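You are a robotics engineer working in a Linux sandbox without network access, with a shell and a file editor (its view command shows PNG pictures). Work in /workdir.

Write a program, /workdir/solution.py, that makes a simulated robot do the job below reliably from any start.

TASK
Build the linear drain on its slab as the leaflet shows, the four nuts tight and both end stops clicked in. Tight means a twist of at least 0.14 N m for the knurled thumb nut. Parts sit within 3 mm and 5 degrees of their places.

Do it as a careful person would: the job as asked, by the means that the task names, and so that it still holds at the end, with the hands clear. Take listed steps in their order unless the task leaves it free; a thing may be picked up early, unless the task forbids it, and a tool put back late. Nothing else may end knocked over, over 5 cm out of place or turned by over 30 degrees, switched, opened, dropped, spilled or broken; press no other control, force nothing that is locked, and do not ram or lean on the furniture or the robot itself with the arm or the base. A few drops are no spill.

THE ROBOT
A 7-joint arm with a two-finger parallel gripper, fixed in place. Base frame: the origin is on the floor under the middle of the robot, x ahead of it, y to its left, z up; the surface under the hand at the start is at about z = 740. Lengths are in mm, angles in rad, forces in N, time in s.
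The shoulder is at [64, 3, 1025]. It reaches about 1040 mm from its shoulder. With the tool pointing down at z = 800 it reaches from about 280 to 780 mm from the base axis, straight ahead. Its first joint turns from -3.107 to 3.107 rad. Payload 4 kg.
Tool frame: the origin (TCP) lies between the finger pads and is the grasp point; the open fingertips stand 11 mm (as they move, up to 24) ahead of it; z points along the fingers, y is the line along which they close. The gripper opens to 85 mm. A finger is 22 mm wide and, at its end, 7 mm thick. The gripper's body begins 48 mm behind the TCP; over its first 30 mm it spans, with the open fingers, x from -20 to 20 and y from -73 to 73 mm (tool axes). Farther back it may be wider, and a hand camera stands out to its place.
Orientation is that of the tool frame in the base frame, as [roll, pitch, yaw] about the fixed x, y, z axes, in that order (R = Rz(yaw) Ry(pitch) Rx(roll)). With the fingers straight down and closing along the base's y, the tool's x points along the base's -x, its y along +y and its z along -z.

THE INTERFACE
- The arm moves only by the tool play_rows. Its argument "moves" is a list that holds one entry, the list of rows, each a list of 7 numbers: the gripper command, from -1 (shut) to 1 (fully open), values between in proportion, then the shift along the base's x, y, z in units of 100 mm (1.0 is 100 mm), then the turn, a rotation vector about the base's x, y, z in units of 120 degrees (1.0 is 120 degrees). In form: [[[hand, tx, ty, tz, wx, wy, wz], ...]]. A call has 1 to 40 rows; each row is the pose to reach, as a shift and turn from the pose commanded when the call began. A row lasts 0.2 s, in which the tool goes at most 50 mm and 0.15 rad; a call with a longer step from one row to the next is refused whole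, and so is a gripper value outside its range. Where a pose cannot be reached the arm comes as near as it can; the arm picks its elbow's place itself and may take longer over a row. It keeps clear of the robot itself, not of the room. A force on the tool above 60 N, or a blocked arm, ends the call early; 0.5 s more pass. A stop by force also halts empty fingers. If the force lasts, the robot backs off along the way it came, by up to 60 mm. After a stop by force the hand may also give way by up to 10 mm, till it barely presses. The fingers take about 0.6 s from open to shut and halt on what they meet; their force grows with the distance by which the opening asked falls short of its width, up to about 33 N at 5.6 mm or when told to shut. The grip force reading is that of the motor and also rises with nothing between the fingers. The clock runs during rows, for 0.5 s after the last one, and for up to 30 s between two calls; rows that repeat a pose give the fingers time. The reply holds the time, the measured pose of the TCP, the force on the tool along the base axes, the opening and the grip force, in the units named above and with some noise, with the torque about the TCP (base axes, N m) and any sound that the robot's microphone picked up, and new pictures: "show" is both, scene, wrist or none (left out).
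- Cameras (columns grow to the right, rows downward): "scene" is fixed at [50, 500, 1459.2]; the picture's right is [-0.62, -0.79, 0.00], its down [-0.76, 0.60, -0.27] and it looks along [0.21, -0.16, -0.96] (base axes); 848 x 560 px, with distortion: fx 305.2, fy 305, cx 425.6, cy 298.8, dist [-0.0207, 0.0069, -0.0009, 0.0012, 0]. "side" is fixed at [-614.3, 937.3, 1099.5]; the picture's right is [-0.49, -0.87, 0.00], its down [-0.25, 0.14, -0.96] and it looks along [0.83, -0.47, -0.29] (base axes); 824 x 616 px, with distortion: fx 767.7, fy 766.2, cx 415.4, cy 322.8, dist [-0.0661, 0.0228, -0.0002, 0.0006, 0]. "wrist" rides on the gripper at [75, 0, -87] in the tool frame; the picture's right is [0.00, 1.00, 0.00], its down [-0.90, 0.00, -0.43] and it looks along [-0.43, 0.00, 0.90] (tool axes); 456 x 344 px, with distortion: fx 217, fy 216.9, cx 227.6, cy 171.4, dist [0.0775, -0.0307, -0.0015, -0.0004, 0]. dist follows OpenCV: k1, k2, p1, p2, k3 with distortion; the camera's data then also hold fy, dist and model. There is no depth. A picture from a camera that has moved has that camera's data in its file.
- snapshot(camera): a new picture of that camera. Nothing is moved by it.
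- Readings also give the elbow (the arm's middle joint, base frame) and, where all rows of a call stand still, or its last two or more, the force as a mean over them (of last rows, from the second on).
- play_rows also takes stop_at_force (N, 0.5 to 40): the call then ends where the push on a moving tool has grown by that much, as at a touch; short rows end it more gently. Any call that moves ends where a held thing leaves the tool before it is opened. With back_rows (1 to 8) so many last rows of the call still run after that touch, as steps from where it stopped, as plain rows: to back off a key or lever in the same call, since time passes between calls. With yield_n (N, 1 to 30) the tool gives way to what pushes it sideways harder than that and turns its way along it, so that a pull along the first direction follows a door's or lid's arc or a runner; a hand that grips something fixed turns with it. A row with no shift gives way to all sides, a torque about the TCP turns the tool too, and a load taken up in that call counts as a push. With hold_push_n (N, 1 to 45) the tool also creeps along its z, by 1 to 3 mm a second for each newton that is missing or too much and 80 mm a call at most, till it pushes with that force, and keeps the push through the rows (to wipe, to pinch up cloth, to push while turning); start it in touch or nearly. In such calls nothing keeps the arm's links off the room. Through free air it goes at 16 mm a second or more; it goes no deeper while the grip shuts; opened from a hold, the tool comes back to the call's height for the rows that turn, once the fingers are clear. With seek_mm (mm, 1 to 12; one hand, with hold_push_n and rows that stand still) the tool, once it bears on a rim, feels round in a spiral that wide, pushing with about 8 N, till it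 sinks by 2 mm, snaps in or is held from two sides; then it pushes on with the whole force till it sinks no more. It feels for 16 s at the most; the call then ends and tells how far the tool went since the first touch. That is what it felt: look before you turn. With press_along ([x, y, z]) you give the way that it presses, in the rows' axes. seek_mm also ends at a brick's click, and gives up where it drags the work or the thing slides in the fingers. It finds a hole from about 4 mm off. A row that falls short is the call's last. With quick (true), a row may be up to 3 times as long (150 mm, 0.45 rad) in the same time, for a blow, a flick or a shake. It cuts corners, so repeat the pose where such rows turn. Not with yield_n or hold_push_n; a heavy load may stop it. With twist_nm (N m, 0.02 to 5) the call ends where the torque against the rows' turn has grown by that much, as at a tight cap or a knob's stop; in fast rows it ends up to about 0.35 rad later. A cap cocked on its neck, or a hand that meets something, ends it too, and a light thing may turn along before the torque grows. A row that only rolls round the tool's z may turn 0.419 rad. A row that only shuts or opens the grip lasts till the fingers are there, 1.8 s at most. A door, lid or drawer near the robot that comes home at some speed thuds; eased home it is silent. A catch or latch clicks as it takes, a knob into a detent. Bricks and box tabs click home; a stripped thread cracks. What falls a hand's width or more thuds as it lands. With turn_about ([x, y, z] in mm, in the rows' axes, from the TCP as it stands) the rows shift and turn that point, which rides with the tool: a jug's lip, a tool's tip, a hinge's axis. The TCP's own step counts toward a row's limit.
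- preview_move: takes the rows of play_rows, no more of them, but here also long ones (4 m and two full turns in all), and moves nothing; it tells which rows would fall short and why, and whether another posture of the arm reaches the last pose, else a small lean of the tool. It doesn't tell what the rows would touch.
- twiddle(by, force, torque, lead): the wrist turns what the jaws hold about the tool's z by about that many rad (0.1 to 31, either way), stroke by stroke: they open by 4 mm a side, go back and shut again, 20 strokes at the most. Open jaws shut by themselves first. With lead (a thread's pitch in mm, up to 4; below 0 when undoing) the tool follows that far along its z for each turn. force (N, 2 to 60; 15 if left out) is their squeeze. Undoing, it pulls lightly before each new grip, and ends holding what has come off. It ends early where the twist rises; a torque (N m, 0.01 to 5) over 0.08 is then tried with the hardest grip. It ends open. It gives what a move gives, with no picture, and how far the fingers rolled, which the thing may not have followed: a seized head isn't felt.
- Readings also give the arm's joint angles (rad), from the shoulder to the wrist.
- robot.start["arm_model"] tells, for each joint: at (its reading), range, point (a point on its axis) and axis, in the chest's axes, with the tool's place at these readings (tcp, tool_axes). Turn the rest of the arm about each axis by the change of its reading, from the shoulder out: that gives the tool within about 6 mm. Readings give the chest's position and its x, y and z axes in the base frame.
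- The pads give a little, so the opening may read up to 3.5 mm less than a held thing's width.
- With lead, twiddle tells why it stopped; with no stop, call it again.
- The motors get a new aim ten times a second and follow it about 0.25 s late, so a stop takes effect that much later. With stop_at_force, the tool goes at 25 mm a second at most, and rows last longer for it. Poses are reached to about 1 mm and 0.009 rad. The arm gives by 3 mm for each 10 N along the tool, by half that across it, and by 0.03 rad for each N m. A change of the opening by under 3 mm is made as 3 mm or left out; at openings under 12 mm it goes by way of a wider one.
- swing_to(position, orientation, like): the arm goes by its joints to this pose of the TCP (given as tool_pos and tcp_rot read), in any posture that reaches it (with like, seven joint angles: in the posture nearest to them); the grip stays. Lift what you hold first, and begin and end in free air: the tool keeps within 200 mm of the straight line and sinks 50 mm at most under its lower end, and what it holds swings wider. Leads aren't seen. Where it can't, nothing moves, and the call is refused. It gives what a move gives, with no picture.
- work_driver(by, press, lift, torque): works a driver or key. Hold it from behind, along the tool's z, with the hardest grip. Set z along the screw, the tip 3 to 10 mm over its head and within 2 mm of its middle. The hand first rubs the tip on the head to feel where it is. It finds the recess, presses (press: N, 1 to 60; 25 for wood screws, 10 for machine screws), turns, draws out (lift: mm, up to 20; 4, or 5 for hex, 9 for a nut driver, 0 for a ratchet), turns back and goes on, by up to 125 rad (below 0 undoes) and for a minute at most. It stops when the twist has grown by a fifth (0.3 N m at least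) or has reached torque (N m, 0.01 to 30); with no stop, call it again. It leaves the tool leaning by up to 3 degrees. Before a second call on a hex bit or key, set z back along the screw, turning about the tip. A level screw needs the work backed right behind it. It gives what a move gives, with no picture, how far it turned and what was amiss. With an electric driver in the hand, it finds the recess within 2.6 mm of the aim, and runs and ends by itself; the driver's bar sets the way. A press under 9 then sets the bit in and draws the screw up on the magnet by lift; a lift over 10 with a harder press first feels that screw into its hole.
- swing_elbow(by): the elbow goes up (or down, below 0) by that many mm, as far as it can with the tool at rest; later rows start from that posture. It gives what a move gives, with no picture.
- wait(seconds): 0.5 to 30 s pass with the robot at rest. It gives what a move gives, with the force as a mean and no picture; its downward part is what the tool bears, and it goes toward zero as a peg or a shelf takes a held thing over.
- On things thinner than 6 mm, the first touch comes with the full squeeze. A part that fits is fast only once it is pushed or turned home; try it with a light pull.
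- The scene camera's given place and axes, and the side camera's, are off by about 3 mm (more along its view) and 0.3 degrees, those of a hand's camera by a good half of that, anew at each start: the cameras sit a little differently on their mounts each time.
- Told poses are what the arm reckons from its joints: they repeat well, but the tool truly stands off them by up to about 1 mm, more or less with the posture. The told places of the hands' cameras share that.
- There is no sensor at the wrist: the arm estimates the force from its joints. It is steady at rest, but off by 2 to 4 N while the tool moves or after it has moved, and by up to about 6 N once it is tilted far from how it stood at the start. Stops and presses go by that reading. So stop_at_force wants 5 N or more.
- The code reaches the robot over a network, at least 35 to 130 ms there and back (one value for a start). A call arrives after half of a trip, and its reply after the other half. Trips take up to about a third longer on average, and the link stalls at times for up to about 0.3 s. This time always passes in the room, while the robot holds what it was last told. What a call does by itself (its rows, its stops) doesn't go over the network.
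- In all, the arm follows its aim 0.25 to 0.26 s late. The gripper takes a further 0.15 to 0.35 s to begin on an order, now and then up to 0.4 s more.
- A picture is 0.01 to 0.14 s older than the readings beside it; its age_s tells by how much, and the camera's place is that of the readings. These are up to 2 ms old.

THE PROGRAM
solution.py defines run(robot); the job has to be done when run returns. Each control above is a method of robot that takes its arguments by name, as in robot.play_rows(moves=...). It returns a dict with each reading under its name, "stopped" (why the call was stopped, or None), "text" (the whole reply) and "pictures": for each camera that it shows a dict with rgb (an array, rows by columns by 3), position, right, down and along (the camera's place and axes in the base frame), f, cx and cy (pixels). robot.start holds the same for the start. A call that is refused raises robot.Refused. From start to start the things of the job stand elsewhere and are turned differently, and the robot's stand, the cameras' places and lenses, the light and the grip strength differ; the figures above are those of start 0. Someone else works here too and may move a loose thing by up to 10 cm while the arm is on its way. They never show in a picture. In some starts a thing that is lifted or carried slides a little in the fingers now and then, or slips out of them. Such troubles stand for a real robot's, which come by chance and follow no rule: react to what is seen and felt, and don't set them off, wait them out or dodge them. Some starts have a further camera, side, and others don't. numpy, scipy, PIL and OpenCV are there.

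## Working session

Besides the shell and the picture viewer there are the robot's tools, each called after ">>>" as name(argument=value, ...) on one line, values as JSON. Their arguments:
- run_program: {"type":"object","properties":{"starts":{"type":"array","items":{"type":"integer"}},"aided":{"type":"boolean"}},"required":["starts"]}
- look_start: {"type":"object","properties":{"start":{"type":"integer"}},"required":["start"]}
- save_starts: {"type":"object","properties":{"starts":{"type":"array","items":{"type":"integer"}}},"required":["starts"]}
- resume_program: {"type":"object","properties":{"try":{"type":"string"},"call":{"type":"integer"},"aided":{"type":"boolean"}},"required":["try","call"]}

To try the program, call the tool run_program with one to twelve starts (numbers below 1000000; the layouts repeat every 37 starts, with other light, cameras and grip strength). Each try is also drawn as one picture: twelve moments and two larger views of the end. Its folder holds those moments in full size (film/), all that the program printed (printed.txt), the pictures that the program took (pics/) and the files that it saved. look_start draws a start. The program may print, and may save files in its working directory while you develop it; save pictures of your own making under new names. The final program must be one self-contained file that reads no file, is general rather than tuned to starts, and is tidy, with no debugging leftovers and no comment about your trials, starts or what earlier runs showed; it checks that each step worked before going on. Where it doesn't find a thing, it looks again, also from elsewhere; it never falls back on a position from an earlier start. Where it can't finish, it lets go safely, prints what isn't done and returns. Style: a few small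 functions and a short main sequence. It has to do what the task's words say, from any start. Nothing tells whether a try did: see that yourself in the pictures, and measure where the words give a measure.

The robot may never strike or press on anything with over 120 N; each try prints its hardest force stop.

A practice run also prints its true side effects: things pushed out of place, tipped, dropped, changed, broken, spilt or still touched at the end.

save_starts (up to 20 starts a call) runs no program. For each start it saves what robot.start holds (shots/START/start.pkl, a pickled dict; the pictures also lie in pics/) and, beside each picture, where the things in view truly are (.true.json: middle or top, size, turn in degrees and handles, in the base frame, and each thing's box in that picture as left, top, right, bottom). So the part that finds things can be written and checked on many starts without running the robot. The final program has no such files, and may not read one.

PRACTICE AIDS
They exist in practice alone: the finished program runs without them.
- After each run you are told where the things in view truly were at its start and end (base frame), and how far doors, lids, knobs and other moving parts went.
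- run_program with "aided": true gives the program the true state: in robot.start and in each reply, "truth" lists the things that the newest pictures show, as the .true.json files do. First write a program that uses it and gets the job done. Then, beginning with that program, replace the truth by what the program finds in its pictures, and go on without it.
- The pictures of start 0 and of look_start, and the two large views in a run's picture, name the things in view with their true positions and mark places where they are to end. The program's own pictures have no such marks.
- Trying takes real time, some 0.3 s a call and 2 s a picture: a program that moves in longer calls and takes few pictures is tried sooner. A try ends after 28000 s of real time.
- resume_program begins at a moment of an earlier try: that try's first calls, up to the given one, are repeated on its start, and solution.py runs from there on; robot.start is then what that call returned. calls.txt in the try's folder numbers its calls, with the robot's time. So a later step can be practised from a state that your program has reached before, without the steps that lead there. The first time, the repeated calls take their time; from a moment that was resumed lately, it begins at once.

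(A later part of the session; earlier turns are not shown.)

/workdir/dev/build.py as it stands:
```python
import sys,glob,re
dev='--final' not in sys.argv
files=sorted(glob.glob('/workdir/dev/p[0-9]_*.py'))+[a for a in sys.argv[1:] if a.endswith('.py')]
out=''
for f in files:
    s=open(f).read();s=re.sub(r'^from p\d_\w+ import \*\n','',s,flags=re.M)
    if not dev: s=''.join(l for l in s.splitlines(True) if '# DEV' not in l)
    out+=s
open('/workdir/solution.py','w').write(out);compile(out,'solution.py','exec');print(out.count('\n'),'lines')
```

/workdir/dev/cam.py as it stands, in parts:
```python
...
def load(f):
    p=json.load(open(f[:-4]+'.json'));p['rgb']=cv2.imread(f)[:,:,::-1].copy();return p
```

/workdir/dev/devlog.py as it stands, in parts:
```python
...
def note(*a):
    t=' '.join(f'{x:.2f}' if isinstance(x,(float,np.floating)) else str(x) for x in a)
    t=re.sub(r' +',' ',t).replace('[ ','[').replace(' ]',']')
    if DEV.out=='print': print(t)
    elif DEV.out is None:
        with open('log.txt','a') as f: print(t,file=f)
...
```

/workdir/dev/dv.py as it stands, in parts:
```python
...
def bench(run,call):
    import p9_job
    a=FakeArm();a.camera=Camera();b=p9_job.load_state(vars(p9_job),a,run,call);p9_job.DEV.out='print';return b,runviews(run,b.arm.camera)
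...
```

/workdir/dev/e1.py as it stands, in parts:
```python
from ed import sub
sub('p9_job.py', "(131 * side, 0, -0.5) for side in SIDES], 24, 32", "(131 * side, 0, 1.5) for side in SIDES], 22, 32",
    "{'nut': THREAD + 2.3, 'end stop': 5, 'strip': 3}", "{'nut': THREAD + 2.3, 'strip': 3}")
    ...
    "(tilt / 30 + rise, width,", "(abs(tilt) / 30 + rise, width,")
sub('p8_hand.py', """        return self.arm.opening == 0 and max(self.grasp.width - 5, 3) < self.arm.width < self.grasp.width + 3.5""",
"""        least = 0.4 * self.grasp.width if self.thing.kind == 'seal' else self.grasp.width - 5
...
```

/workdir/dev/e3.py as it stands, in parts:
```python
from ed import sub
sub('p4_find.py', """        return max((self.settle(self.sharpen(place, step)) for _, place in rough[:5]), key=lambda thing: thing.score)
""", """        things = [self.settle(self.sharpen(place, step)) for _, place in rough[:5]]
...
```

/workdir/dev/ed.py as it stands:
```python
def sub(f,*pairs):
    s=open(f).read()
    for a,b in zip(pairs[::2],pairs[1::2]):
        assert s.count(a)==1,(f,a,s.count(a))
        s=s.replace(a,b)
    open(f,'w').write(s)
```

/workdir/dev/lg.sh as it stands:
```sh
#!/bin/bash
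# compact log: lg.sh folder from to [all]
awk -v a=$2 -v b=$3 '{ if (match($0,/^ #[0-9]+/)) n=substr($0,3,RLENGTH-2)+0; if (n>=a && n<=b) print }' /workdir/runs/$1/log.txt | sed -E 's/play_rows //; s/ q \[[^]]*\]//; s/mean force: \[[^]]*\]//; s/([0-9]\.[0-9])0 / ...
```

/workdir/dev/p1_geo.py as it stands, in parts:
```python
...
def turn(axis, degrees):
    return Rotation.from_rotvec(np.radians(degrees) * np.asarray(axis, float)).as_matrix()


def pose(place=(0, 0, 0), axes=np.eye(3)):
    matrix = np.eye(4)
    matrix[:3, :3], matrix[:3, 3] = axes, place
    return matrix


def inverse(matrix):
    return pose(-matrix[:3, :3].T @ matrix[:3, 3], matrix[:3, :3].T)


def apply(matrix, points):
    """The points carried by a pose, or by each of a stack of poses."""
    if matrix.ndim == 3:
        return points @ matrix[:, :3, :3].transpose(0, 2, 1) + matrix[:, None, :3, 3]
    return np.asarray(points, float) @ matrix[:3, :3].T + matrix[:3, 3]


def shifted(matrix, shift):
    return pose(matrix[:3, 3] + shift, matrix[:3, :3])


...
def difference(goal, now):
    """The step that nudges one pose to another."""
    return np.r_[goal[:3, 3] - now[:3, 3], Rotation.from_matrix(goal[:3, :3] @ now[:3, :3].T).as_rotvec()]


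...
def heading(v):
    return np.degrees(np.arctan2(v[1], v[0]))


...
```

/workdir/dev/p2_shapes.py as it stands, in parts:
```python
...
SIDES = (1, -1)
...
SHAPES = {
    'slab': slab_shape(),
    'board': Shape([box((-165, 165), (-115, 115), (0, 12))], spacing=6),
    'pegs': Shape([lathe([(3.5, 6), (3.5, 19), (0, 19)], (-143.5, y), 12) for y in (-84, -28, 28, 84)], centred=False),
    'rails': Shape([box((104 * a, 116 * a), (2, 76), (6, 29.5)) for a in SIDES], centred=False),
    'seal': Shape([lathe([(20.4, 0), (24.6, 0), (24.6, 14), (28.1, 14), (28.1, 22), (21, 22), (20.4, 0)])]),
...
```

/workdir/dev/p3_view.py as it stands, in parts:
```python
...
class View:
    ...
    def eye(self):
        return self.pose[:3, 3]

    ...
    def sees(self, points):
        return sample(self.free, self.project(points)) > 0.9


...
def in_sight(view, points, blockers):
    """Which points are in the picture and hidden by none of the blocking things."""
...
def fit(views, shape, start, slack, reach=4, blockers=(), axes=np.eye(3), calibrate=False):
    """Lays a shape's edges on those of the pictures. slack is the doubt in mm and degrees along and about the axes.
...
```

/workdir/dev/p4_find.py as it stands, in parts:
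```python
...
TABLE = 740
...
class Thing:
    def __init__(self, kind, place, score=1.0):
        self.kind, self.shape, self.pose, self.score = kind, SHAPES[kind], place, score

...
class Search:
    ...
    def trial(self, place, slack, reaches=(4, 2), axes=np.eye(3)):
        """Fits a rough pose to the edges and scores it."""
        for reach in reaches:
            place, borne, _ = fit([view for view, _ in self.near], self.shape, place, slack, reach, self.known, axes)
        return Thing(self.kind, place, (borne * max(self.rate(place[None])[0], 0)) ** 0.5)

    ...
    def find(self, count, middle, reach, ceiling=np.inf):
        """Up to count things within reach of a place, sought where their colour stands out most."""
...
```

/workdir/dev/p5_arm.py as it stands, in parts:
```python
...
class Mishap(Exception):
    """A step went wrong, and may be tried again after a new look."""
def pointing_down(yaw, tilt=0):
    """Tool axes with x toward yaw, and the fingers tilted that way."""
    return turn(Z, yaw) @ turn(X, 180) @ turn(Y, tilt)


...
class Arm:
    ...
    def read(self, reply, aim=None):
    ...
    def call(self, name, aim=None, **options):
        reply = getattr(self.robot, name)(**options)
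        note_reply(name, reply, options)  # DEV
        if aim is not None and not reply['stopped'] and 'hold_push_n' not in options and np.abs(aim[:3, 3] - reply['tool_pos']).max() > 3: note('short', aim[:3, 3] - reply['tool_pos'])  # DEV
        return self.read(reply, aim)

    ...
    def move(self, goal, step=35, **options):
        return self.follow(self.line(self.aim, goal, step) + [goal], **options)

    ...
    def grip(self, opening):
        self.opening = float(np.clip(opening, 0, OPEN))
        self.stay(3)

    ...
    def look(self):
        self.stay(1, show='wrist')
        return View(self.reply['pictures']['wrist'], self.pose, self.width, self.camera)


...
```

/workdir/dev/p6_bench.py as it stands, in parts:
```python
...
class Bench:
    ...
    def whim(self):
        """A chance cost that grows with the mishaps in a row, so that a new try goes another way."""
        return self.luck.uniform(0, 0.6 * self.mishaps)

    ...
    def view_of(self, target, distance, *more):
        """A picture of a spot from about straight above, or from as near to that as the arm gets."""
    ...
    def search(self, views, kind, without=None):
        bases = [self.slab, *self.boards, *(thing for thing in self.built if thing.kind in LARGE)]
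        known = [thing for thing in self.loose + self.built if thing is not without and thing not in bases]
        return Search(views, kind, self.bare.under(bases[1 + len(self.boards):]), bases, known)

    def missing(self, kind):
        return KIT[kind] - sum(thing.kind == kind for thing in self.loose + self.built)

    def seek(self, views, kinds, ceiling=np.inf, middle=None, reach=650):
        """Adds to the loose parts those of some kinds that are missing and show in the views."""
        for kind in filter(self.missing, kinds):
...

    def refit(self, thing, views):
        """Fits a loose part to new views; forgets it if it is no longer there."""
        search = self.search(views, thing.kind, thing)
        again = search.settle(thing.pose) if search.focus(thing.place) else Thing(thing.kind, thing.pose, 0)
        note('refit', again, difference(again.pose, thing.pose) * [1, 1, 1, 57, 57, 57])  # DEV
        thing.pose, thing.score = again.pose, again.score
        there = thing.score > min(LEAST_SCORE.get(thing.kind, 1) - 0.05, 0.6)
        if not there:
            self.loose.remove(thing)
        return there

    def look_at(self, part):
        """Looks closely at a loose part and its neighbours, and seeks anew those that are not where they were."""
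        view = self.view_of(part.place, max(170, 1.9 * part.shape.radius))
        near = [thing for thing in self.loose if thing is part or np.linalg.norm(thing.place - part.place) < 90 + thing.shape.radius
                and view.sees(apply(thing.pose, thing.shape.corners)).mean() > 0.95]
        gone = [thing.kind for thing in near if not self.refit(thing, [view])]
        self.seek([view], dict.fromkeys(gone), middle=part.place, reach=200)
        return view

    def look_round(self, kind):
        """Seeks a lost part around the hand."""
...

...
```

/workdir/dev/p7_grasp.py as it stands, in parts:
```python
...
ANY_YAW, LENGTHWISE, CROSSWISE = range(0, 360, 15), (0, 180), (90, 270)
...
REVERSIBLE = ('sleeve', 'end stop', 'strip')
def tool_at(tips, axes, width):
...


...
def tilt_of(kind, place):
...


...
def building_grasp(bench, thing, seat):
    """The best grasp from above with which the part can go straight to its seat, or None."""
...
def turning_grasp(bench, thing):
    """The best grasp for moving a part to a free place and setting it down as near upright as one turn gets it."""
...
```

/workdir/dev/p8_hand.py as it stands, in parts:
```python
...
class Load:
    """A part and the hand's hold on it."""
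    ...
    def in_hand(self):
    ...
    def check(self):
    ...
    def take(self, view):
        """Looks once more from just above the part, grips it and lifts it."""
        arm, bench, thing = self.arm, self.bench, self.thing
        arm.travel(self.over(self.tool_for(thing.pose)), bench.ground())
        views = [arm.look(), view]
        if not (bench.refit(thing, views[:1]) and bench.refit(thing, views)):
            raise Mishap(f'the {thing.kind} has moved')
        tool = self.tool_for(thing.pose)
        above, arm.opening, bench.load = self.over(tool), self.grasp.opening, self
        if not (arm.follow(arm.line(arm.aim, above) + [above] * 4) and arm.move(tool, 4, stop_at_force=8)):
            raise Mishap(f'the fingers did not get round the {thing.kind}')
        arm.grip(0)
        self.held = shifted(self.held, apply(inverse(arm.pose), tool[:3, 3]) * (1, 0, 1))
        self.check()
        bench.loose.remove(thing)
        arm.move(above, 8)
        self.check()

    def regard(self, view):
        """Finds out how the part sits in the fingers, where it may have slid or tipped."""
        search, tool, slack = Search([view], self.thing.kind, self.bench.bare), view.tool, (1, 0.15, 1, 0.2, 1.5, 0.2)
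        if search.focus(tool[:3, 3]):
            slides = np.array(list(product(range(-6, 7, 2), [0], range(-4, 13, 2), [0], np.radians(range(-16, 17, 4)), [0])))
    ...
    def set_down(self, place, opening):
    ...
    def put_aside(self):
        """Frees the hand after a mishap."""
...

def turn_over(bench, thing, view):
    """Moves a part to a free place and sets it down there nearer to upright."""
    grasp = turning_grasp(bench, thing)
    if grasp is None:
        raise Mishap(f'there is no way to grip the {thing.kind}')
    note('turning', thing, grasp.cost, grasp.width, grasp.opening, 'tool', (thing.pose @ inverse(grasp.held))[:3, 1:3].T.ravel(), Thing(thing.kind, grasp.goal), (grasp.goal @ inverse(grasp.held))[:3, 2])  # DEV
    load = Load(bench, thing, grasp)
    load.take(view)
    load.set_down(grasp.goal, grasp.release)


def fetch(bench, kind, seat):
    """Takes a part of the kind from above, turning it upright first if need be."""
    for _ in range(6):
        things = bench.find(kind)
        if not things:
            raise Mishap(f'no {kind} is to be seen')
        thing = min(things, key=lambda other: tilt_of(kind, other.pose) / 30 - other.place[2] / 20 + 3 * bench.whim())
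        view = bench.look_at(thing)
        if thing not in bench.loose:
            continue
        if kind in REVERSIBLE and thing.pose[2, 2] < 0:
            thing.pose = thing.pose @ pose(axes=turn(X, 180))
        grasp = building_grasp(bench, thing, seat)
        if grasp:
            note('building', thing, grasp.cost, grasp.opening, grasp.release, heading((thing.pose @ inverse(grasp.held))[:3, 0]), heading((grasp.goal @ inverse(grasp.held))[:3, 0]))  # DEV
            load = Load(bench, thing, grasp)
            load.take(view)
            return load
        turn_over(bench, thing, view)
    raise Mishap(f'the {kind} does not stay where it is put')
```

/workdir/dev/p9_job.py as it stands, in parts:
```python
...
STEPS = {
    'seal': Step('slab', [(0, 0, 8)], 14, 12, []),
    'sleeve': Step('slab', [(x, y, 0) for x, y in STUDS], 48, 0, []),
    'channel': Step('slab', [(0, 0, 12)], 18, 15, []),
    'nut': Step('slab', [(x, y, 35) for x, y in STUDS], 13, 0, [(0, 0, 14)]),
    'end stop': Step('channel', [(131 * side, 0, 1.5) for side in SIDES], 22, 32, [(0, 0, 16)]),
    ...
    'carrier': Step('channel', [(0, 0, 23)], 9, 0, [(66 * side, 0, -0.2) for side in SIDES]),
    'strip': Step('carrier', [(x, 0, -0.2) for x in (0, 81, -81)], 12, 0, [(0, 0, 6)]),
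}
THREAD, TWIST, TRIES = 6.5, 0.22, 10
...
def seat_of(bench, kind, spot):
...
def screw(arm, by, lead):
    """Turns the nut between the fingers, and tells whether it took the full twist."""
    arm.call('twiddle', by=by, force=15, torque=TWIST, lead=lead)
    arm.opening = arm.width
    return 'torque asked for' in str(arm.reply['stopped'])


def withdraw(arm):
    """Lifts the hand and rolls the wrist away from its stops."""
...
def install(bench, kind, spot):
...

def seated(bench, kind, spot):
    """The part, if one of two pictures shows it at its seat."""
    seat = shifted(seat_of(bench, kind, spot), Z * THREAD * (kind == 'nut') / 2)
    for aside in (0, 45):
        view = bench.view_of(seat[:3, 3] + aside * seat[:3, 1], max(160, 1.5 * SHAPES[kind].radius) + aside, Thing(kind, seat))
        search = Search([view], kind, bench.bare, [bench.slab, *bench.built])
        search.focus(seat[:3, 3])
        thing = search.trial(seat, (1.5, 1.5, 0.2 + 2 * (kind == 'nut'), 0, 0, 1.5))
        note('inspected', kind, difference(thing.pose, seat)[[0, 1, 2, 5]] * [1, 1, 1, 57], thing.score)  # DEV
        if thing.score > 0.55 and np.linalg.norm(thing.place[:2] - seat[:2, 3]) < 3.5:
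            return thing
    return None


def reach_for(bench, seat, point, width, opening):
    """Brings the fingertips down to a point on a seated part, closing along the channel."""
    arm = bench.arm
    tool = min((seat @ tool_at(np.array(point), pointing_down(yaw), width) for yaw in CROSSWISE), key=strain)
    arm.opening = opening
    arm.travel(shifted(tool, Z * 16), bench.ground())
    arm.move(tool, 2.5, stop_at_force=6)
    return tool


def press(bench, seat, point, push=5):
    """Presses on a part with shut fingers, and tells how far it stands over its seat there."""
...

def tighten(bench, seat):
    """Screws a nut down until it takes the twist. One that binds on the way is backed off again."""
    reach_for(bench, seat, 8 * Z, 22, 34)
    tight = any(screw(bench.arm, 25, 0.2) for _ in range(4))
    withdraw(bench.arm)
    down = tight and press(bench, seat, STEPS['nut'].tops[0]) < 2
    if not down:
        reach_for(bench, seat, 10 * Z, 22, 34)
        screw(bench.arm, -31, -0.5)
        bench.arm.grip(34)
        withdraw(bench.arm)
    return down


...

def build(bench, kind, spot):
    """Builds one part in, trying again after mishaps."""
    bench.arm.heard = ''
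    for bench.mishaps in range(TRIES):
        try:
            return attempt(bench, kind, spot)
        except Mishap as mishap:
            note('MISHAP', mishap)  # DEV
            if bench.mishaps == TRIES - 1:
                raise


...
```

```bash
cd /workdir/dev; W=420 ./lg.sh 020_start85 171 222 | grep -v -e found -e refit | sed -E "s/'force': 15, 'torque': 0.22, //; s/ F \[[^]]*\]//" | cut -c1-330; echo; W=420 ./lg.sh 020_start77 267 283 | grep twiddle | sed -E "s/'force': 15, 'torque': 0.22, //; s/ F \[[^]]*\]//" | cut -c1-330
```

```text
 #171 twiddle {'by': 4, 'lead': 1.0} t590.1 [380.3 459.5 843.6] w 34.8 g 0.1  | fingers rolled: 3.997 | strokes: 3 
 #172 t591.6 [380.3 459. 874.1] w 34.8 g 0.0 
 #173 t593.0 [380.4 458.8 874.3] w 34.8 g 0.1 
 #174 t596.5 [350.2 414. 870.8] w 85.2 g 0.1  
inspected nut [-0.64 -0.17 2.36 0.] 0.97
heard 
 #176 t600.5 [380.9 458.1 856.2] w 34.4 g 0.0  
 #177 {'stop_at_force': 6} t602.7 [381.1 458.8 840.5] w 34.4 g 0.1 
 #178 twiddle {'by': 25, 'lead': 0.2} t664.4 [380.5 459. 836.9] w 34.8 g 0.1  | fingers rolled: 15.708 | strokes: 6 
 #179 twiddle {'by': 25, 'lead': 0.2} t727.0 [380.7 458.5 833.9] w 54.4 g 0.0  | fingers rolled: 12.566 | strokes: 5 
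 #180 twiddle {'by': 25, 'lead': 0.2} t784.2 [388.3 460.3 835.4] w 40.4 g 35.7  | fingers rolled: 5.603 | strokes: 3 | stopped: the grip shut on nothing STOP
 #181 twiddle {'by': 25, 'lead': 0.2} t786.3 [388.3 460.3 835.4] w 40.4 g 36.1  | fingers rolled: 0.0 | strokes: 0 | stopped: the jaws are shut, and hold nothing STOP
 #182 t787.8 [388.7 460.3 865.1] w 40.8 g 0.1 
 #183 t790.0 [388.2 460.5 865.] w 40.8 g 0.1 
 #184 t793.6 [380.7 458.3 858.5] w 34.0 g 0.0 
 #185 {'stop_at_force': 6} t795.8 [381. 458.5 841.9] w 34.0 g 0.1 
 #186 twiddle {'by': -31, 'lead': -0.5} t871.5 [377.6 456. 846.4] w 32.4 g 0.1  | fingers rolled: -16.057 | strokes: 6 
 #187 t872.7 [377.6 456. 846.4] w 32.4 g 0.2  
 #188 t874.3 [377.5 456.1 876.6] w 32.4 g 0.1 
 #189 t876.9 [377.3 456.3 876.7] w 32.4 g 0.1 
MISHAP the nut is not fast in its seat
 #190 t883.4 [349.4 413.6 883.] w 85.2 g 0.1  
building <nut [377. 455.6 813.5] z[-0. 0. 1.] x-44.8 s0.92> 0.11 36 36 30.2 60.18
 #192 t887.8 [377. 455.4 857.4] w 85.2 g 0.1  
 #194 t890.6 [376.9 455.6 856.2] w 36.4 g 0.0  
 #195 {'stop_at_force': 8} t892.2 [377. 455.8 841.3] w 36.4 g 0.0 
 #196 t893.7 [376.9 456. 841.4] w 22.4 g 35.8  
 #197 t894.9 [374.7 455.4 845.9] w 22.4 g 36.3 
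short [2.41 0.1 10.22]
 #198 t896.2 [378. 455.7 871.4] w 0.0 g 29.3 stopped in row 4: the held thing left the tool; the commanded pose is now the measured one STOP
MISHAP the nut is not in the fingers
 #199 t898.0 [378.2 455.8 871.8] w 36.0 g 0.0  
 #200 t899.6 [378.2 456. 902.] w 36.0 g 0.0 
 #201 t903.0 [349.7 414.4 870.7] w 85.2 g 0.0  
inspected nut [-0.81 0.37 -0.31 0.] 0.22
 #203 t905.9 [380.9 446.2 915.1] w 85.2 g 0.1  
inspected nut [-0.35 0.92 -0.31 -0.01] 0.32
 #205 t909.0 [381.1 369.9 910.3] w 85.2 g 0.0  
 #207 t912.0 [317.8 434.6 910.4] w 85.2 g 0.0  
 #209 t915.6 [337. 404.1 881.4] w 85.2 g 0.1  
building <nut [367.8 449.1 809.5] z[0. 0. 1.] x-86.2 s0.90> 0.27 36 36 138.83 60.18
 #211 t921.6 [368.1 448.9 853.3] w 85.2 g 0.0  
 #213 t924.5 [367.2 448.5 857.5] w 36.4 g 0.0  
 #214 {'stop_at_force': 8} t926.1 [367.7 449.7 842.3] w 36.4 g 0.1 
 #215 t927.7 [367.6 449.7 842.6] w 22.8 g 36.1  
 #216 t928.9 [364.4 448.4 847.4] w 22.8 g 35.6 
short [3.03 0.52 10.03]
 #217 t932.7 [385.7 456.1 868.8] w 23.2 g 36.0 
short [-4.35 2.6 -10.66]
 #218 t933.9 [381. 458.4 858.3] w 23.2 g 36.1 
held nut [-0.79 0.02 0.53 -1.4] 0.68 [-0.79 0.07 0.24 -5.01] 0.75
host [-1.96 2.14 -0.06 0.] 0.23 364.59
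 #220 t935.7 [379.2 461.5 855.4] w 22.8 g 35.8 
 #221 {'stop_at_force': 6} t937.9 [379.1 459.5 843.8] w 22.8 g 35.5 stopped in row 8: the force on the tool changed by as much as was asked STOP
lowered [-0.31 -1.41 5.16]
 #222 twiddle {'by': 4, 'lead': 1.0} t957.3 [379.1 459.1 843.3] w 34.8 g 0.1  | fingers rolled: 3.997 | strokes: 3 

 #267 twiddle {'by': 4, 'lead': 1.0} t1164.9 [187.4 506. 842.8] w 34.8 g 0.1  | fingers rolled: 3.997 | strokes: 3 
 #274 twiddle {'by': 25, 'lead': 0.2} t1239.6 [188.2 507. 838.4] w 33.7 g 0.1  | fingers rolled: 15.359 | strokes: 6 
 #275 twiddle {'by': 25, 'lead': 0.2} t1315.7 [188.4 506.6 835.1] w 52.5 g 0.0  | fingers rolled: 15.708 | strokes: 6 
 #276 twiddle {'by': 25, 'lead': 0.2} t1355.8 [197.7 510.2 837.8] w 40.7 g 30.3  | fingers rolled: 2.496 | strokes: 2 | stopped: the grip shut on nothing STOP
 #277 twiddle {'by': 25, 'lead': 0.2} t1357.8 [197.7 510.1 837.8] w 40.7 g 29.6  | fingers rolled: 0.0 | strokes: 0 | stopped: the jaws are shut, and hold nothing STOP
 #282 twiddle {'by': -31, 'lead': -0.5} t1441.9 [188.4 506. 846.5] w 32.6 g 0.1  | fingers rolled: -16.581 | strokes: 6 
```

```bash
cd /workdir/dev; cat > nuts.py <<'E'
import sys,glob,re
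for d in sorted(sum((glob.glob(f'/workdir/runs/{a}*') for a in sys.argv[1:]),[])):
    L=open(d+'/log.txt').read().split('\n');out=[];on=False
    for l in L:
        if l.startswith('building <nut'): on=True;out.append('\n  ')
        elif l.startswith('building'): on=False
        if not on: continue
        if l.startswith('lowered') or l.startswith('sought'): out.append(l[0]+l.split()[-1][:-1])
        if l.startswith('inspected nut'): out.append('i'+l.split()[4])
        if l.startswith('pressed'): out.append('p'+l.split()[1])
        if l.startswith('MISHAP'): out.append('!!')
        m=re.match(r" #\d+ (twiddle|play_rows \{'stop_at_force': 6\}).*? t[\d.]+ \[([\d. ]+)\].* w ([\d.]+)",l)
        if m:
            z=float(m.group(2).split()[2]);w=float(m.group(3))
            if m.group(1)=='twiddle': out.append('(%.1f r%s%s w%.0f)'%(z-800,re.search(r'rolled: (-?[\d]+)',l).group(1),'T' if 'torque asked' in l else 'S' if 'STOP' in l else '',w))
            elif w>30: out.append('@%.1f'%(z-800))
    print(d[-2:],' '.join(out))
E
python3 nuts.py 020_start7[5-9] 020_start8[1-5]
```

```text
75 
   l5.76 (44.4 r3 w34) i-0.18 @41.8 (39.9 r16 w32) (38.5 r15 w32) (38.8 r2T w33) p-0.54 
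   l6.15 (43.5 r3 w34) i0.08 @41.3 (38.4 r16 w32) (35.3 r15 w32) (35.8 r2T w32) p-0.68 
   l5.57 (44.8 r3 w35) i0.07 @41.8 (40.3 r15 w32) (37.7 r15 w32) (37.4 r2T w33) p-1.13 
   l5.8 (44.0 r3 w32) i0.39 @41.8 (39.7 r15 w35) (38.0 r15 w34) (37.6 r2T w33) p-0.86
76 
   l5.93 (43.8 r3 w32) i1.3 @40.6 (40.2 r15 w34) (38.0 r15 w32) (37.8 r2T w32) p0.16 
   l6.15 (43.7 r3 w33) i1.25 @40.7 (39.4 r15 w34) (37.9 r15 w33) (37.7 r2T w32) p0.24 
   l6.25 (42.4 r3 w34) i1.68 @41.1 (39.5 r15 w35) (37.5 r15 w35) (36.9 r3T w34) p0.11 
   l6.49 (43.7 r3 w34) i1.95 @41.0 (39.7 r15 w33) (37.4 r15 w32) (36.4 r3T w32) p0.30
77 
   l6.48 (44.4 r3 w34) i1.48 @41.0 (38.8 r15 w35) (36.3 r15 w35) (36.6 r2T w34) p-0.02 
   l6.32 (42.9 r3 w34) i1.38 @41.3 (39.1 r16 w35) (37.1 r15 w35) (36.3 r2T w34) p-0.05 
   l6.47 (43.5 r3 w35) i1.08 @41.7 (37.9 r15 w34) (35.8 r15 w33) (35.1 r2T w33) p-0.21 
   l11. s6. (42.8 r3 w35) i1.06 @41.3 (38.4 r15 w34) (35.1 r15 w52) (37.8 r2S w41) (37.8 r0S w41) @42.7 (46.5 r-16 w33) !! 
   l4.61 (44.1 r3 w33) i-1.45 @41.1 (39.0 r12T w34) p-0.24
78 
   l6.11 (43.2 r3 w34) i2.11 @40.5 (38.8 r15 w34) (37.0 r15 w34) (36.9 r2T w32) p0.62 
   l5.9 (42.8 r3 w35) i2. @40.3 (38.9 r16 w35) (36.7 r15 w35) (36.7 r2T w34) p0.81 
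   l5.91 (42.8 r3 w32) i2.26 @39.4 (38.9 r15 w34) (36.5 r15 w34) (37.1 r2T w32) p0.68 
   l6.02 (43.7 r3 w32) i2.2 @40.2 (38.3 r15 w34) (37.9 r15 w32) (37.3 r2T w32) p0.87
79 
   l6.18 (44.6 r3 w32) i0.16 @41.4 (38.7 r15 w34) (37.9 r15 w34) (38.0 r2T w32) p-0.03 
   l9.75 s5.45 (43.4 r3 w32) i0.65 @41.4 (39.7 r15 w34) (37.9 r15 w34) (37.8 r2T w34) p-0.38 
   l6.63 (44.4 r3 w34) i1.21 @41.1 (40.0 r15 w35) (38.2 r15 w35) (38.4 r2T w35) p0.69 
   l10.3 s5.4 (43.0 r3 w35) i1.52 @41.1 (38.4 r15 w34) (35.8 r15 w32) (34.9 r2T w32) p0.74
81 
   l6.22 (43.5 r3 w35) i1.61 @40.6 (38.6 r15 w35) (36.6 r15 w34) (36.6 r2T w34) p-0.37 
   l6.5 (43.1 r3 w34) i1.64 @40.8 (39.6 r16 w34) (39.0 r15 w33) (39.1 r2T w32) p-0.23 
   l6.65 (43.4 r3 w32) i1.64 @40.6 (39.4 r15 w33) (37.7 r15 w32) (37.5 r2T w32) p-0.18 
   l11.26 s6.26 (42.7 r3 w32) i1.55 @41.0 (39.7 r15 w33) (37.3 r15 w32) (37.6 r2T w32) p0.05
82 
   l5.77 (43.4 r3 w35) i-0.28 @40.3 (38.6 r15 w34) (36.4 r15 w33) (36.5 r2T w32) p0.18 
   l6.01 (43.1 r3 w35) i0.09 @40.6 (38.0 r16 w33) (35.8 r15 w32) (35.9 r2T w32) p0.04 
   l6.23 (42.7 r3 w35) i0.35 @40.0 (39.3 r15 w35) (37.8 r15 w34) (37.6 r3T w34) p0.70 
   l6.29 (42.8 r3 w34) i0.4 @39.8 (37.7 r15 w32) (36.3 r15 w32) (35.8 r2T w32) p0.46
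83 
   l6.09 (42.5 r3 w33) i1.88 @40.4 (38.8 r15 w34) (36.1 r15 w34) (35.6 r2T w32) p0.60 
   l6.44 (42.3 r3 w35) i1.27 @40.3 (38.4 r15 w34) (36.8 r15 w34) (36.4 r2T w34) p0.55 
   l5.93 (43.1 r3 w34) i1.82 @39.6 (38.5 r14 w33) (36.3 r15 w32) (36.1 r3T w32) p0.53 
   l9.66 s5.76 (42.7 r3 w34) i1.52 @40.4 (39.7 r15 w34) (37.8 r15 w34) (38.3 r3T w34) p0.48
84 
   l5.89 (43.9 r3 w35) i1.71 @41.0 (39.0 r15 w35) (37.1 r15 w35) (36.3 r2T w35) p0.00 
   l6.43 (43.5 r3 w34) i2.03 @40.3 (37.9 r16 w35) (37.2 r15 w34) (36.7 r1T w33) p0.17 
   l6.39 (43.7 r3 w35) i1.51 @40.8 (38.6 r15 w32) (37.5 r15 w32) (37.2 r3T w32) p-0.07 
   l6.01 (43.4 r3 w35) i1.58 @40.5 (38.7 r15 w33) (36.9 r15 w32) (36.4 r2T w32) p0.20
85 
   l6.43 (43.8 r3 w35) i2.25 @40.2 (36.3 r15 w34) (33.1 r15 w34) (32.5 r2T w33) p-0.04 
   l6.5 (43.6 r3 w35) i2.36 @40.5 (36.9 r15 w35) (33.9 r12 w54) (35.4 r5S w40) (35.4 r0S w40) @41.9 (46.4 r-16 w32) !! 
   !! i-0.31 i-0.31 
   l5.16 (43.3 r3 w35) i-0.71 @40.4 (37.5 r10T w34) p-0.07 
   l5.68 (44.9 r3 w34) i1.76 @41.6 (39.9 r15 w35) (40.5 r15 w35) (40.4 r3T w34) p-0.70 
   l6.41 (43.1 r3 w32) i1.92 @41.1 (37.3 r15 w35) (34.2 r15 w55) (33.7 r3T w34) p-0.62
```

```bash
cd /workdir/dev; cat > e4.py <<'E'
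from ed import sub
import re
sub('p9_job.py', "[(x, 0, -0.2) for x in (0, 81, -81)], 12, 0", "[(x, 0, 0.3) for x in (81.5, -81.5, 0)], 12, 0",
'''    arm.call('twiddle', by=by, force=15, torque=TWIST, lead=lead)
    arm.opening = arm.width
    return 'torque asked for' in str(arm.reply['stopped'])
''', '''    arm.call('twiddle', by=by, force=15, torque=TWIST, lead=lead)
    arm.opening = 34
    return str(arm.reply['stopped'] or '')
''',
'''"""Turns the nut between the fingers, and tells whether it took the full twist."""''', '''"""Turns the nut between the fingers, and tells what stopped it, if anything."""''',
'''        thing = search.trial(seat, (1.5, 1.5, 0.2 + 2 * (kind == 'nut'), 0, 0, 1.5))
''', '''        starts = [shifted(seat, along * seat[:3, 0]) for along in ((0, 2.5, -2.5) if kind == 'strip' else [0])]
        thing = max((search.trial(start, (1.5, 1.5, 0.2 + 2 * (kind == 'nut'), 0, 0, 1.5)) for start in starts),
                    key=lambda other: other.score)
''',
"np.linalg.norm(thing.place[:2] - seat[:2, 3]) < 3.5:", "np.linalg.norm(thing.place[:2] - seat[:2, 3]) < (6 if kind == 'strip' else 3.5):",
'''def reach_for(bench, seat, point, width, opening):
    """Brings the fingertips down to a point on a seated part, closing along the channel."""
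    arm = bench.arm
    tool = min((seat @ tool_at(np.array(point), pointing_down(yaw), width) for yaw in CROSSWISE), key=strain)
''', '''def reach_for(bench, seat, point, width, opening, yaws=CROSSWISE):
    """Brings the fingertips down to a point on a seated part."""
    arm = bench.arm
    tool = min((seat @ tool_at(np.array(point), pointing_down(yaw), width) for yaw in yaws), key=strain)
''')
s=open('p9_job.py').read()
a=s.index('def tighten(');b=s.index('def build(')
s=s[:a]+'''def run_nut(bench, seat, by):
    """Turns a nut on its stud until something stops it, and tells whether that was the full twist."""
    arm, stop = bench.arm, ''
    place = reach_for(bench, seat, 8 * Z, 22, 34)[:3, 3]
    for depth in (0, 1, 2, 2):
        if not stop:
            arm.move(pose(place - depth * Z, arm.aim[:3, :3]), 2)
            stop = screw(arm, by, 0.2 * np.sign(by))
    arm.grip(34)
    withdraw(arm)
    return 'torque asked for' in stop


def tighten(bench, seat):
    """Screws a nut down until it takes the twist. One that binds or spins on the way is screwed off again."""
    tight = any(run_nut(bench, seat, 25) for _ in range(3))
    down = tight and press(bench, seat, STEPS['nut'].tops[0]) < 2.5
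    if not down:
        run_nut(bench, seat, -25)
    return down


def true_up(bench, strip, seat):
    """Slides a strip along the carrier until the picture shows it at its place."""
    arm = bench.arm
    for _ in range(4):
        error = (seat[:3, 3] - strip.place) @ seat[:3, 0]
        if abs(error) < 1.4:
            return True
        reach_for(bench, strip.pose, 1.5 * Z, 39, 53, LENGTHWISE)
        arm.grip(0)
        arm.move(shifted(arm.aim, error * seat[:3, 0] + Z * 0.5), 1)
        arm.grip(53)
        arm.move(shifted(arm.aim, Z * 25), 8)
        bench.built.remove(strip)
        strip.pose = (seated(bench, 'strip', seat) or strip).pose
        bench.built.append(strip)
    return abs(error) < 2.4


def secure(bench, thing, seat):
    """Tightens, clicks in or trues up a part where that is called for, and feels whether it is right down."""
    kind, heard = thing.kind, bench.arm.heard
    note('heard', heard)  # DEV
    if kind == 'nut':
        return tighten(bench, seat)
    if kind == 'end stop' and heard.rfind('snap') <= heard.rfind('pop'):
        press(bench, seat, STEPS[kind].tops[0], 42)
    if kind == 'strip' and not true_up(bench, thing, seat):
        return False
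    return all(-3.5 < press(bench, seat, point) < 1.8 for point in STEPS[kind].tops)


def attempt(bench, kind, spot):
    """One try at building a part in. After a mishap it first frees the hand and sees where things have gone."""
    if bench.load:
        bench.load.put_aside()
    if bench.mishaps:
        bench.relocate()
    lost = bench.mishaps and bench.missing(kind)
    thing = lost and seated(bench, kind, seat_of(bench, kind, spot))
    if not thing:
        if lost:
            bench.look_round(kind)
        install(bench, kind, spot)
        thing = seated(bench, kind, seat_of(bench, kind, spot))
    if not thing:
        raise Mishap(f'the {kind} is not in its seat')
    bench.built.append(thing)
    if not secure(bench, thing, seat_of(bench, kind, spot)):
        bench.loose.append(bench.built.pop())
        raise Mishap(f'the {kind} is not fast in its seat')


'''+s[b:]
s=s.replace('''def seated(bench, kind, spot):''','''def seated(bench, kind, seat):''').replace('''    seat = shifted(seat_of(bench, kind, spot), Z * THREAD * (kind == 'nut') / 2)''','''    seat = shifted(seat, Z * THREAD * (kind == 'nut') / 2)''')
open('p9_job.py','w').write(s)
E
python3 e4.py; grep -n "look_round\|def look_round" p*.py
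```

```text
p6_bench.py:134:    def look_round(self, kind):
p9_job.py:193:            bench.look_round(kind)
```

```bash
cd /workdir/dev; cat > e5.py <<'E'
from ed import sub
sub('p4_find.py', "self.kind, self.shape, self.pose, self.score = kind, SHAPES[kind], place, score", "self.kind, self.shape, self.pose, self.score, self.tries = kind, SHAPES[kind], place, score, 0")
sub('p6_bench.py', '''    def refit(self, thing, views):''', '''    def hidden(self, thing, view):
        """Whether other things hide much of a part in a view."""
        edges, _ = thing.shape.edges(apply(inverse(thing.pose), view.eye))
        points = apply(thing.pose, thing.shape.points[edges])
        others = [other for other in (self.slab, *self.boards, *self.loose, *self.built) if other is not thing]
        return in_sight(view, points, others).sum() < 0.7 * view.sees(points).sum()

    def refit(self, thing, views):''',
'''        near = [thing for thing in self.loose if thing is part or np.linalg.norm(thing.place - part.place) < 90 + thing.shape.radius
                and view.sees(apply(thing.pose, thing.shape.corners)).mean() > 0.95]
''', '''        near = [thing for thing in self.loose if np.linalg.norm(thing.place - part.place) < 90 + thing.shape.radius]
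        near = [thing for thing in near if thing is part
                or view.sees(apply(thing.pose, thing.shape.corners)).mean() > 0.95 and not self.hidden(thing, view)]
''',
'''    def look_round(self, kind):
        """Seeks a lost part around the hand."""
        hand = np.r_[self.arm.aim[:2, 3], TABLE + 12]
        self.seek([self.view_of(hand + 50 * side * self.slab.pose[:3, 0], 260) for side in SIDES], [kind], middle=hand, reach=260)
''', '''    def look_round(self, kind, place):
        """Seeks a lost part around a place."""
        views = [self.view_of(np.r_[place[:2], TABLE + 12] + 50 * side * self.slab.pose[:3, 0], 260) for side in SIDES]
        self.seek(views, [kind], middle=place, reach=260)

    def relocate(self):
        """Follows the slab, with all that is built on it, if it has been shoved."""
        views, seen = [self.view_of(self.slab.place, 290)], self.slab.pose
        for reach in (8, 3):
            seen, borne, _ = fit(views, self.slab.shape, seen, (6, 6, 0.1, 0, 0, 2), reach, self.built)
        note('relocated', difference(seen, self.slab.pose) * [1, 1, 1, 57, 57, 57], borne)  # DEV
        if borne > 0.4 and np.linalg.norm(difference(seen, self.slab.pose) * np.repeat([1, 100], 3)) > 1.8:
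            change = seen @ inverse(self.slab.pose)
            for thing in (self.slab, *self.built):
                thing.pose = change @ thing.pose
''')
sub('p9_job.py', "bench.look_round(kind)", "bench.look_round(kind, seat[:3, 3])",
'''    lost = bench.mishaps and bench.missing(kind)
    thing = lost and seated(bench, kind, seat_of(bench, kind, spot))
''', '''    seat, lost = seat_of(bench, kind, spot), bench.mishaps and bench.missing(kind)
    thing = lost and seated(bench, kind, seat)
''')
sub('p8_hand.py', '''        views = [arm.look(), view]
        if not (bench.refit(thing, views[:1]) and bench.refit(thing, views)):
''', '''        close = arm.look()
        if not (bench.hidden(thing, close) or bench.refit(thing, [close]) and bench.refit(thing, [close, view])):
''', '''        bench.loose.remove(thing)
        arm.move(above, 8)
        self.check()
''', '''        arm.move(above, 8)
        if self.in_hand() and arm.pose[2, 3] < above[2, 3] - 7:
            arm.move(tool, 4)
            raise Mishap(f'the {thing.kind} is stuck')
        bench.loose.remove(thing)
        self.check()
''')
s=open('p8_hand.py').read()
s=s[:s.index('def turn_over(')]+'''def turn_over(bench, thing, view):
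    """Moves a part to a free place and sets it down there nearer to upright. Tells whether it could be gripped."""
    grasp = thing in bench.loose and turning_grasp(bench, thing)
    if grasp:
        note('turning', thing, grasp.cost, grasp.width, grasp.opening, 'tool', (thing.pose @ inverse(grasp.held))[:3, 1:3].T.ravel(), Thing(thing.kind, grasp.goal), (grasp.goal @ inverse(grasp.held))[:3, 2])  # DEV
        load = Load(bench, thing, grasp)
        load.take(view)
        load.set_down(grasp.goal, grasp.release)
    if not grasp: note('NO GRASP', thing)  # DEV
    return bool(grasp)


def make_room(bench, thing):
    """Moves a neighbour away from a part that the fingers can't get at."""
    def gap(other):
        return np.linalg.norm(other.place - thing.place) - other.shape.radius - thing.shape.radius + 20 * other.tries

    for other in sorted((other for other in bench.loose if other is not thing and gap(other) < 50), key=gap)[:1]:
        other.tries += 1
        turn_over(bench, other, bench.look_at(other))


def fetch(bench, kind, seat):
    """Takes a part of the kind from above, turning it upright first if need be."""
    def trouble(thing):
        return tilt_of(kind, thing.pose) / 30 - thing.place[2] / 20 + 2 * thing.tries + 2 * bench.whim()

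    for _ in range(8):
        thing = min(bench.find(kind), key=trouble, default=None)
        if thing is None:
            raise Mishap(f'no {kind} is to be seen')
        view = bench.look_at(thing)
        thing.tries += 1
        if kind in REVERSIBLE and thing.pose[2, 2] < 0:
            thing.pose = thing.pose @ pose(axes=turn(X, 180))
        grasp = thing in bench.loose and building_grasp(bench, thing, seat)
        if grasp:
            note('building', thing, grasp.cost, grasp.opening, grasp.release, heading((thing.pose @ inverse(grasp.held))[:3, 0]), heading((grasp.goal @ inverse(grasp.held))[:3, 0]))  # DEV
            load = Load(bench, thing, grasp)
            load.take(view)
            return load
        if not turn_over(bench, thing, view) and thing.tries > 1 and thing in bench.loose:
            make_room(bench, thing)
    raise Mishap(f'there is no way to grip the {kind}')
'''
open('p8_hand.py','w').write(s)
E
python3 e5.py; python3 build.py; cat > t31.py <<'E'
from dv import *
from p9_job import *
for run,st,c,p in (('020_start80',80,84,(595.9,386.1,748.6)),('020_start86',65,75,(451.9,454,748.8))):
    b,V=bench(run,st);t=min(b.loose,key=lambda x:np.linalg.norm(x.place-p));print(b.hidden(t,V[c]),b.hidden(t,V[c-2]))
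# relocate on the slab views
for run in ('020_start85','020_start79','020_start81'):
  for f in sorted(glob.glob(f'/workdir/runs/{run}/state*'))[5::5]:
    st=int(f[-8:-4]);b,V=bench(run,st)
    cs=[c for c in V if c<=st][-3:]
    v=max((V[c] for c in cs),key=lambda v:v.eye[2]);b.view_of=lambda *a:v;print(run,st,len(b.built),v.eye[2].round(),end=' ');b.relocate()
E
python3 t31.py
```

```text
1465 lines
True False
True False
020_start85 112 5 948.0 relocated [0.51 -0.14 -0.15 -0. -0. -0.03] 0.70
020_start85 291 10 976.0 relocated [0.07 1.27 -0.1 0. 0. -0.53] 0.84
020_start85 391 15 973.0 relocated [-0.29 0.94 0.04 -0. -0. -0.5] 0.88
020_start85 671 20 993.0 relocated [-0.27 0.93 -0.13 -0. -0. -0.5] 0.88
020_start79 158 5 945.0 relocated [0.04 1.1 0.2 -0. -0. 0.06] 0.62
020_start79 289 10 974.0 relocated [-0.23 0.88 0.06 0. -0. 0.1] 0.78
020_start79 436 15 970.0 relocated [-0.8 -0.31 -0.09 0. 0. 0.08] 0.84
020_start79 601 20 989.0 relocated [0.04 0.4 0.11 0. 0. 0.21] 0.85
020_start81 126 5 943.0 relocated [0.03 -0.15 0.01 -0. -0. 0.03] 0.68
020_start81 295 10 971.0 relocated [-0.15 -0.51 0. -0. 0. 0.02] 0.83
020_start81 440 15 967.0 relocated [-0.11 -0.74 0. 0. -0. -0.09] 0.85
020_start81 616 20 987.0 relocated [-0.13 -0.9 -0.05 0. 0. -0.11] 0.88
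```

```bash
cd /workdir/dev; cat > e6.py <<'E'
from ed import sub
sub('p9_job.py', '''    for _ in range(4):
        error = (seat[:3, 3] - strip.place) @ seat[:3, 0]
        if abs(error) < 1.4:
''', '''    for tolerance in (1.4, 1.4, 1.8, 2.2):
        error = (seat[:3, 3] - strip.place) @ seat[:3, 0]
        if abs(error) < tolerance:
''', "    return abs(error) < 2.4\n", "    return False\n")
E
python3 e6.py; python3 build.py; python3 t22.py 020_start86 020_start80
```

```text
1465 lines
80 10s sleeve:90>0(4.3@[231 -44]) sleeve:90>0(6.0@[99 0]) nut:90>0(4.2@[484 -132]) nut:90>90(7.7@[330 -110]) nut:90>0(3.3@[330 -110]) strip:0>0(3.0@[264 -77])
86 9s STUCK <sleeve [344.1 362.9 748.8] z[1.  -0.03 0. ] x-91.6 s0.90> sleeve:90>0(4.6@[-132 -66]) sleeve:90>0(5.2@[-132 -66]) channel:b1.5 nut:90>0(3.7@[484 -44]) nut:90>0(6.3@[484 -110]) bridge:90>0(4.7@[396 -22])
```

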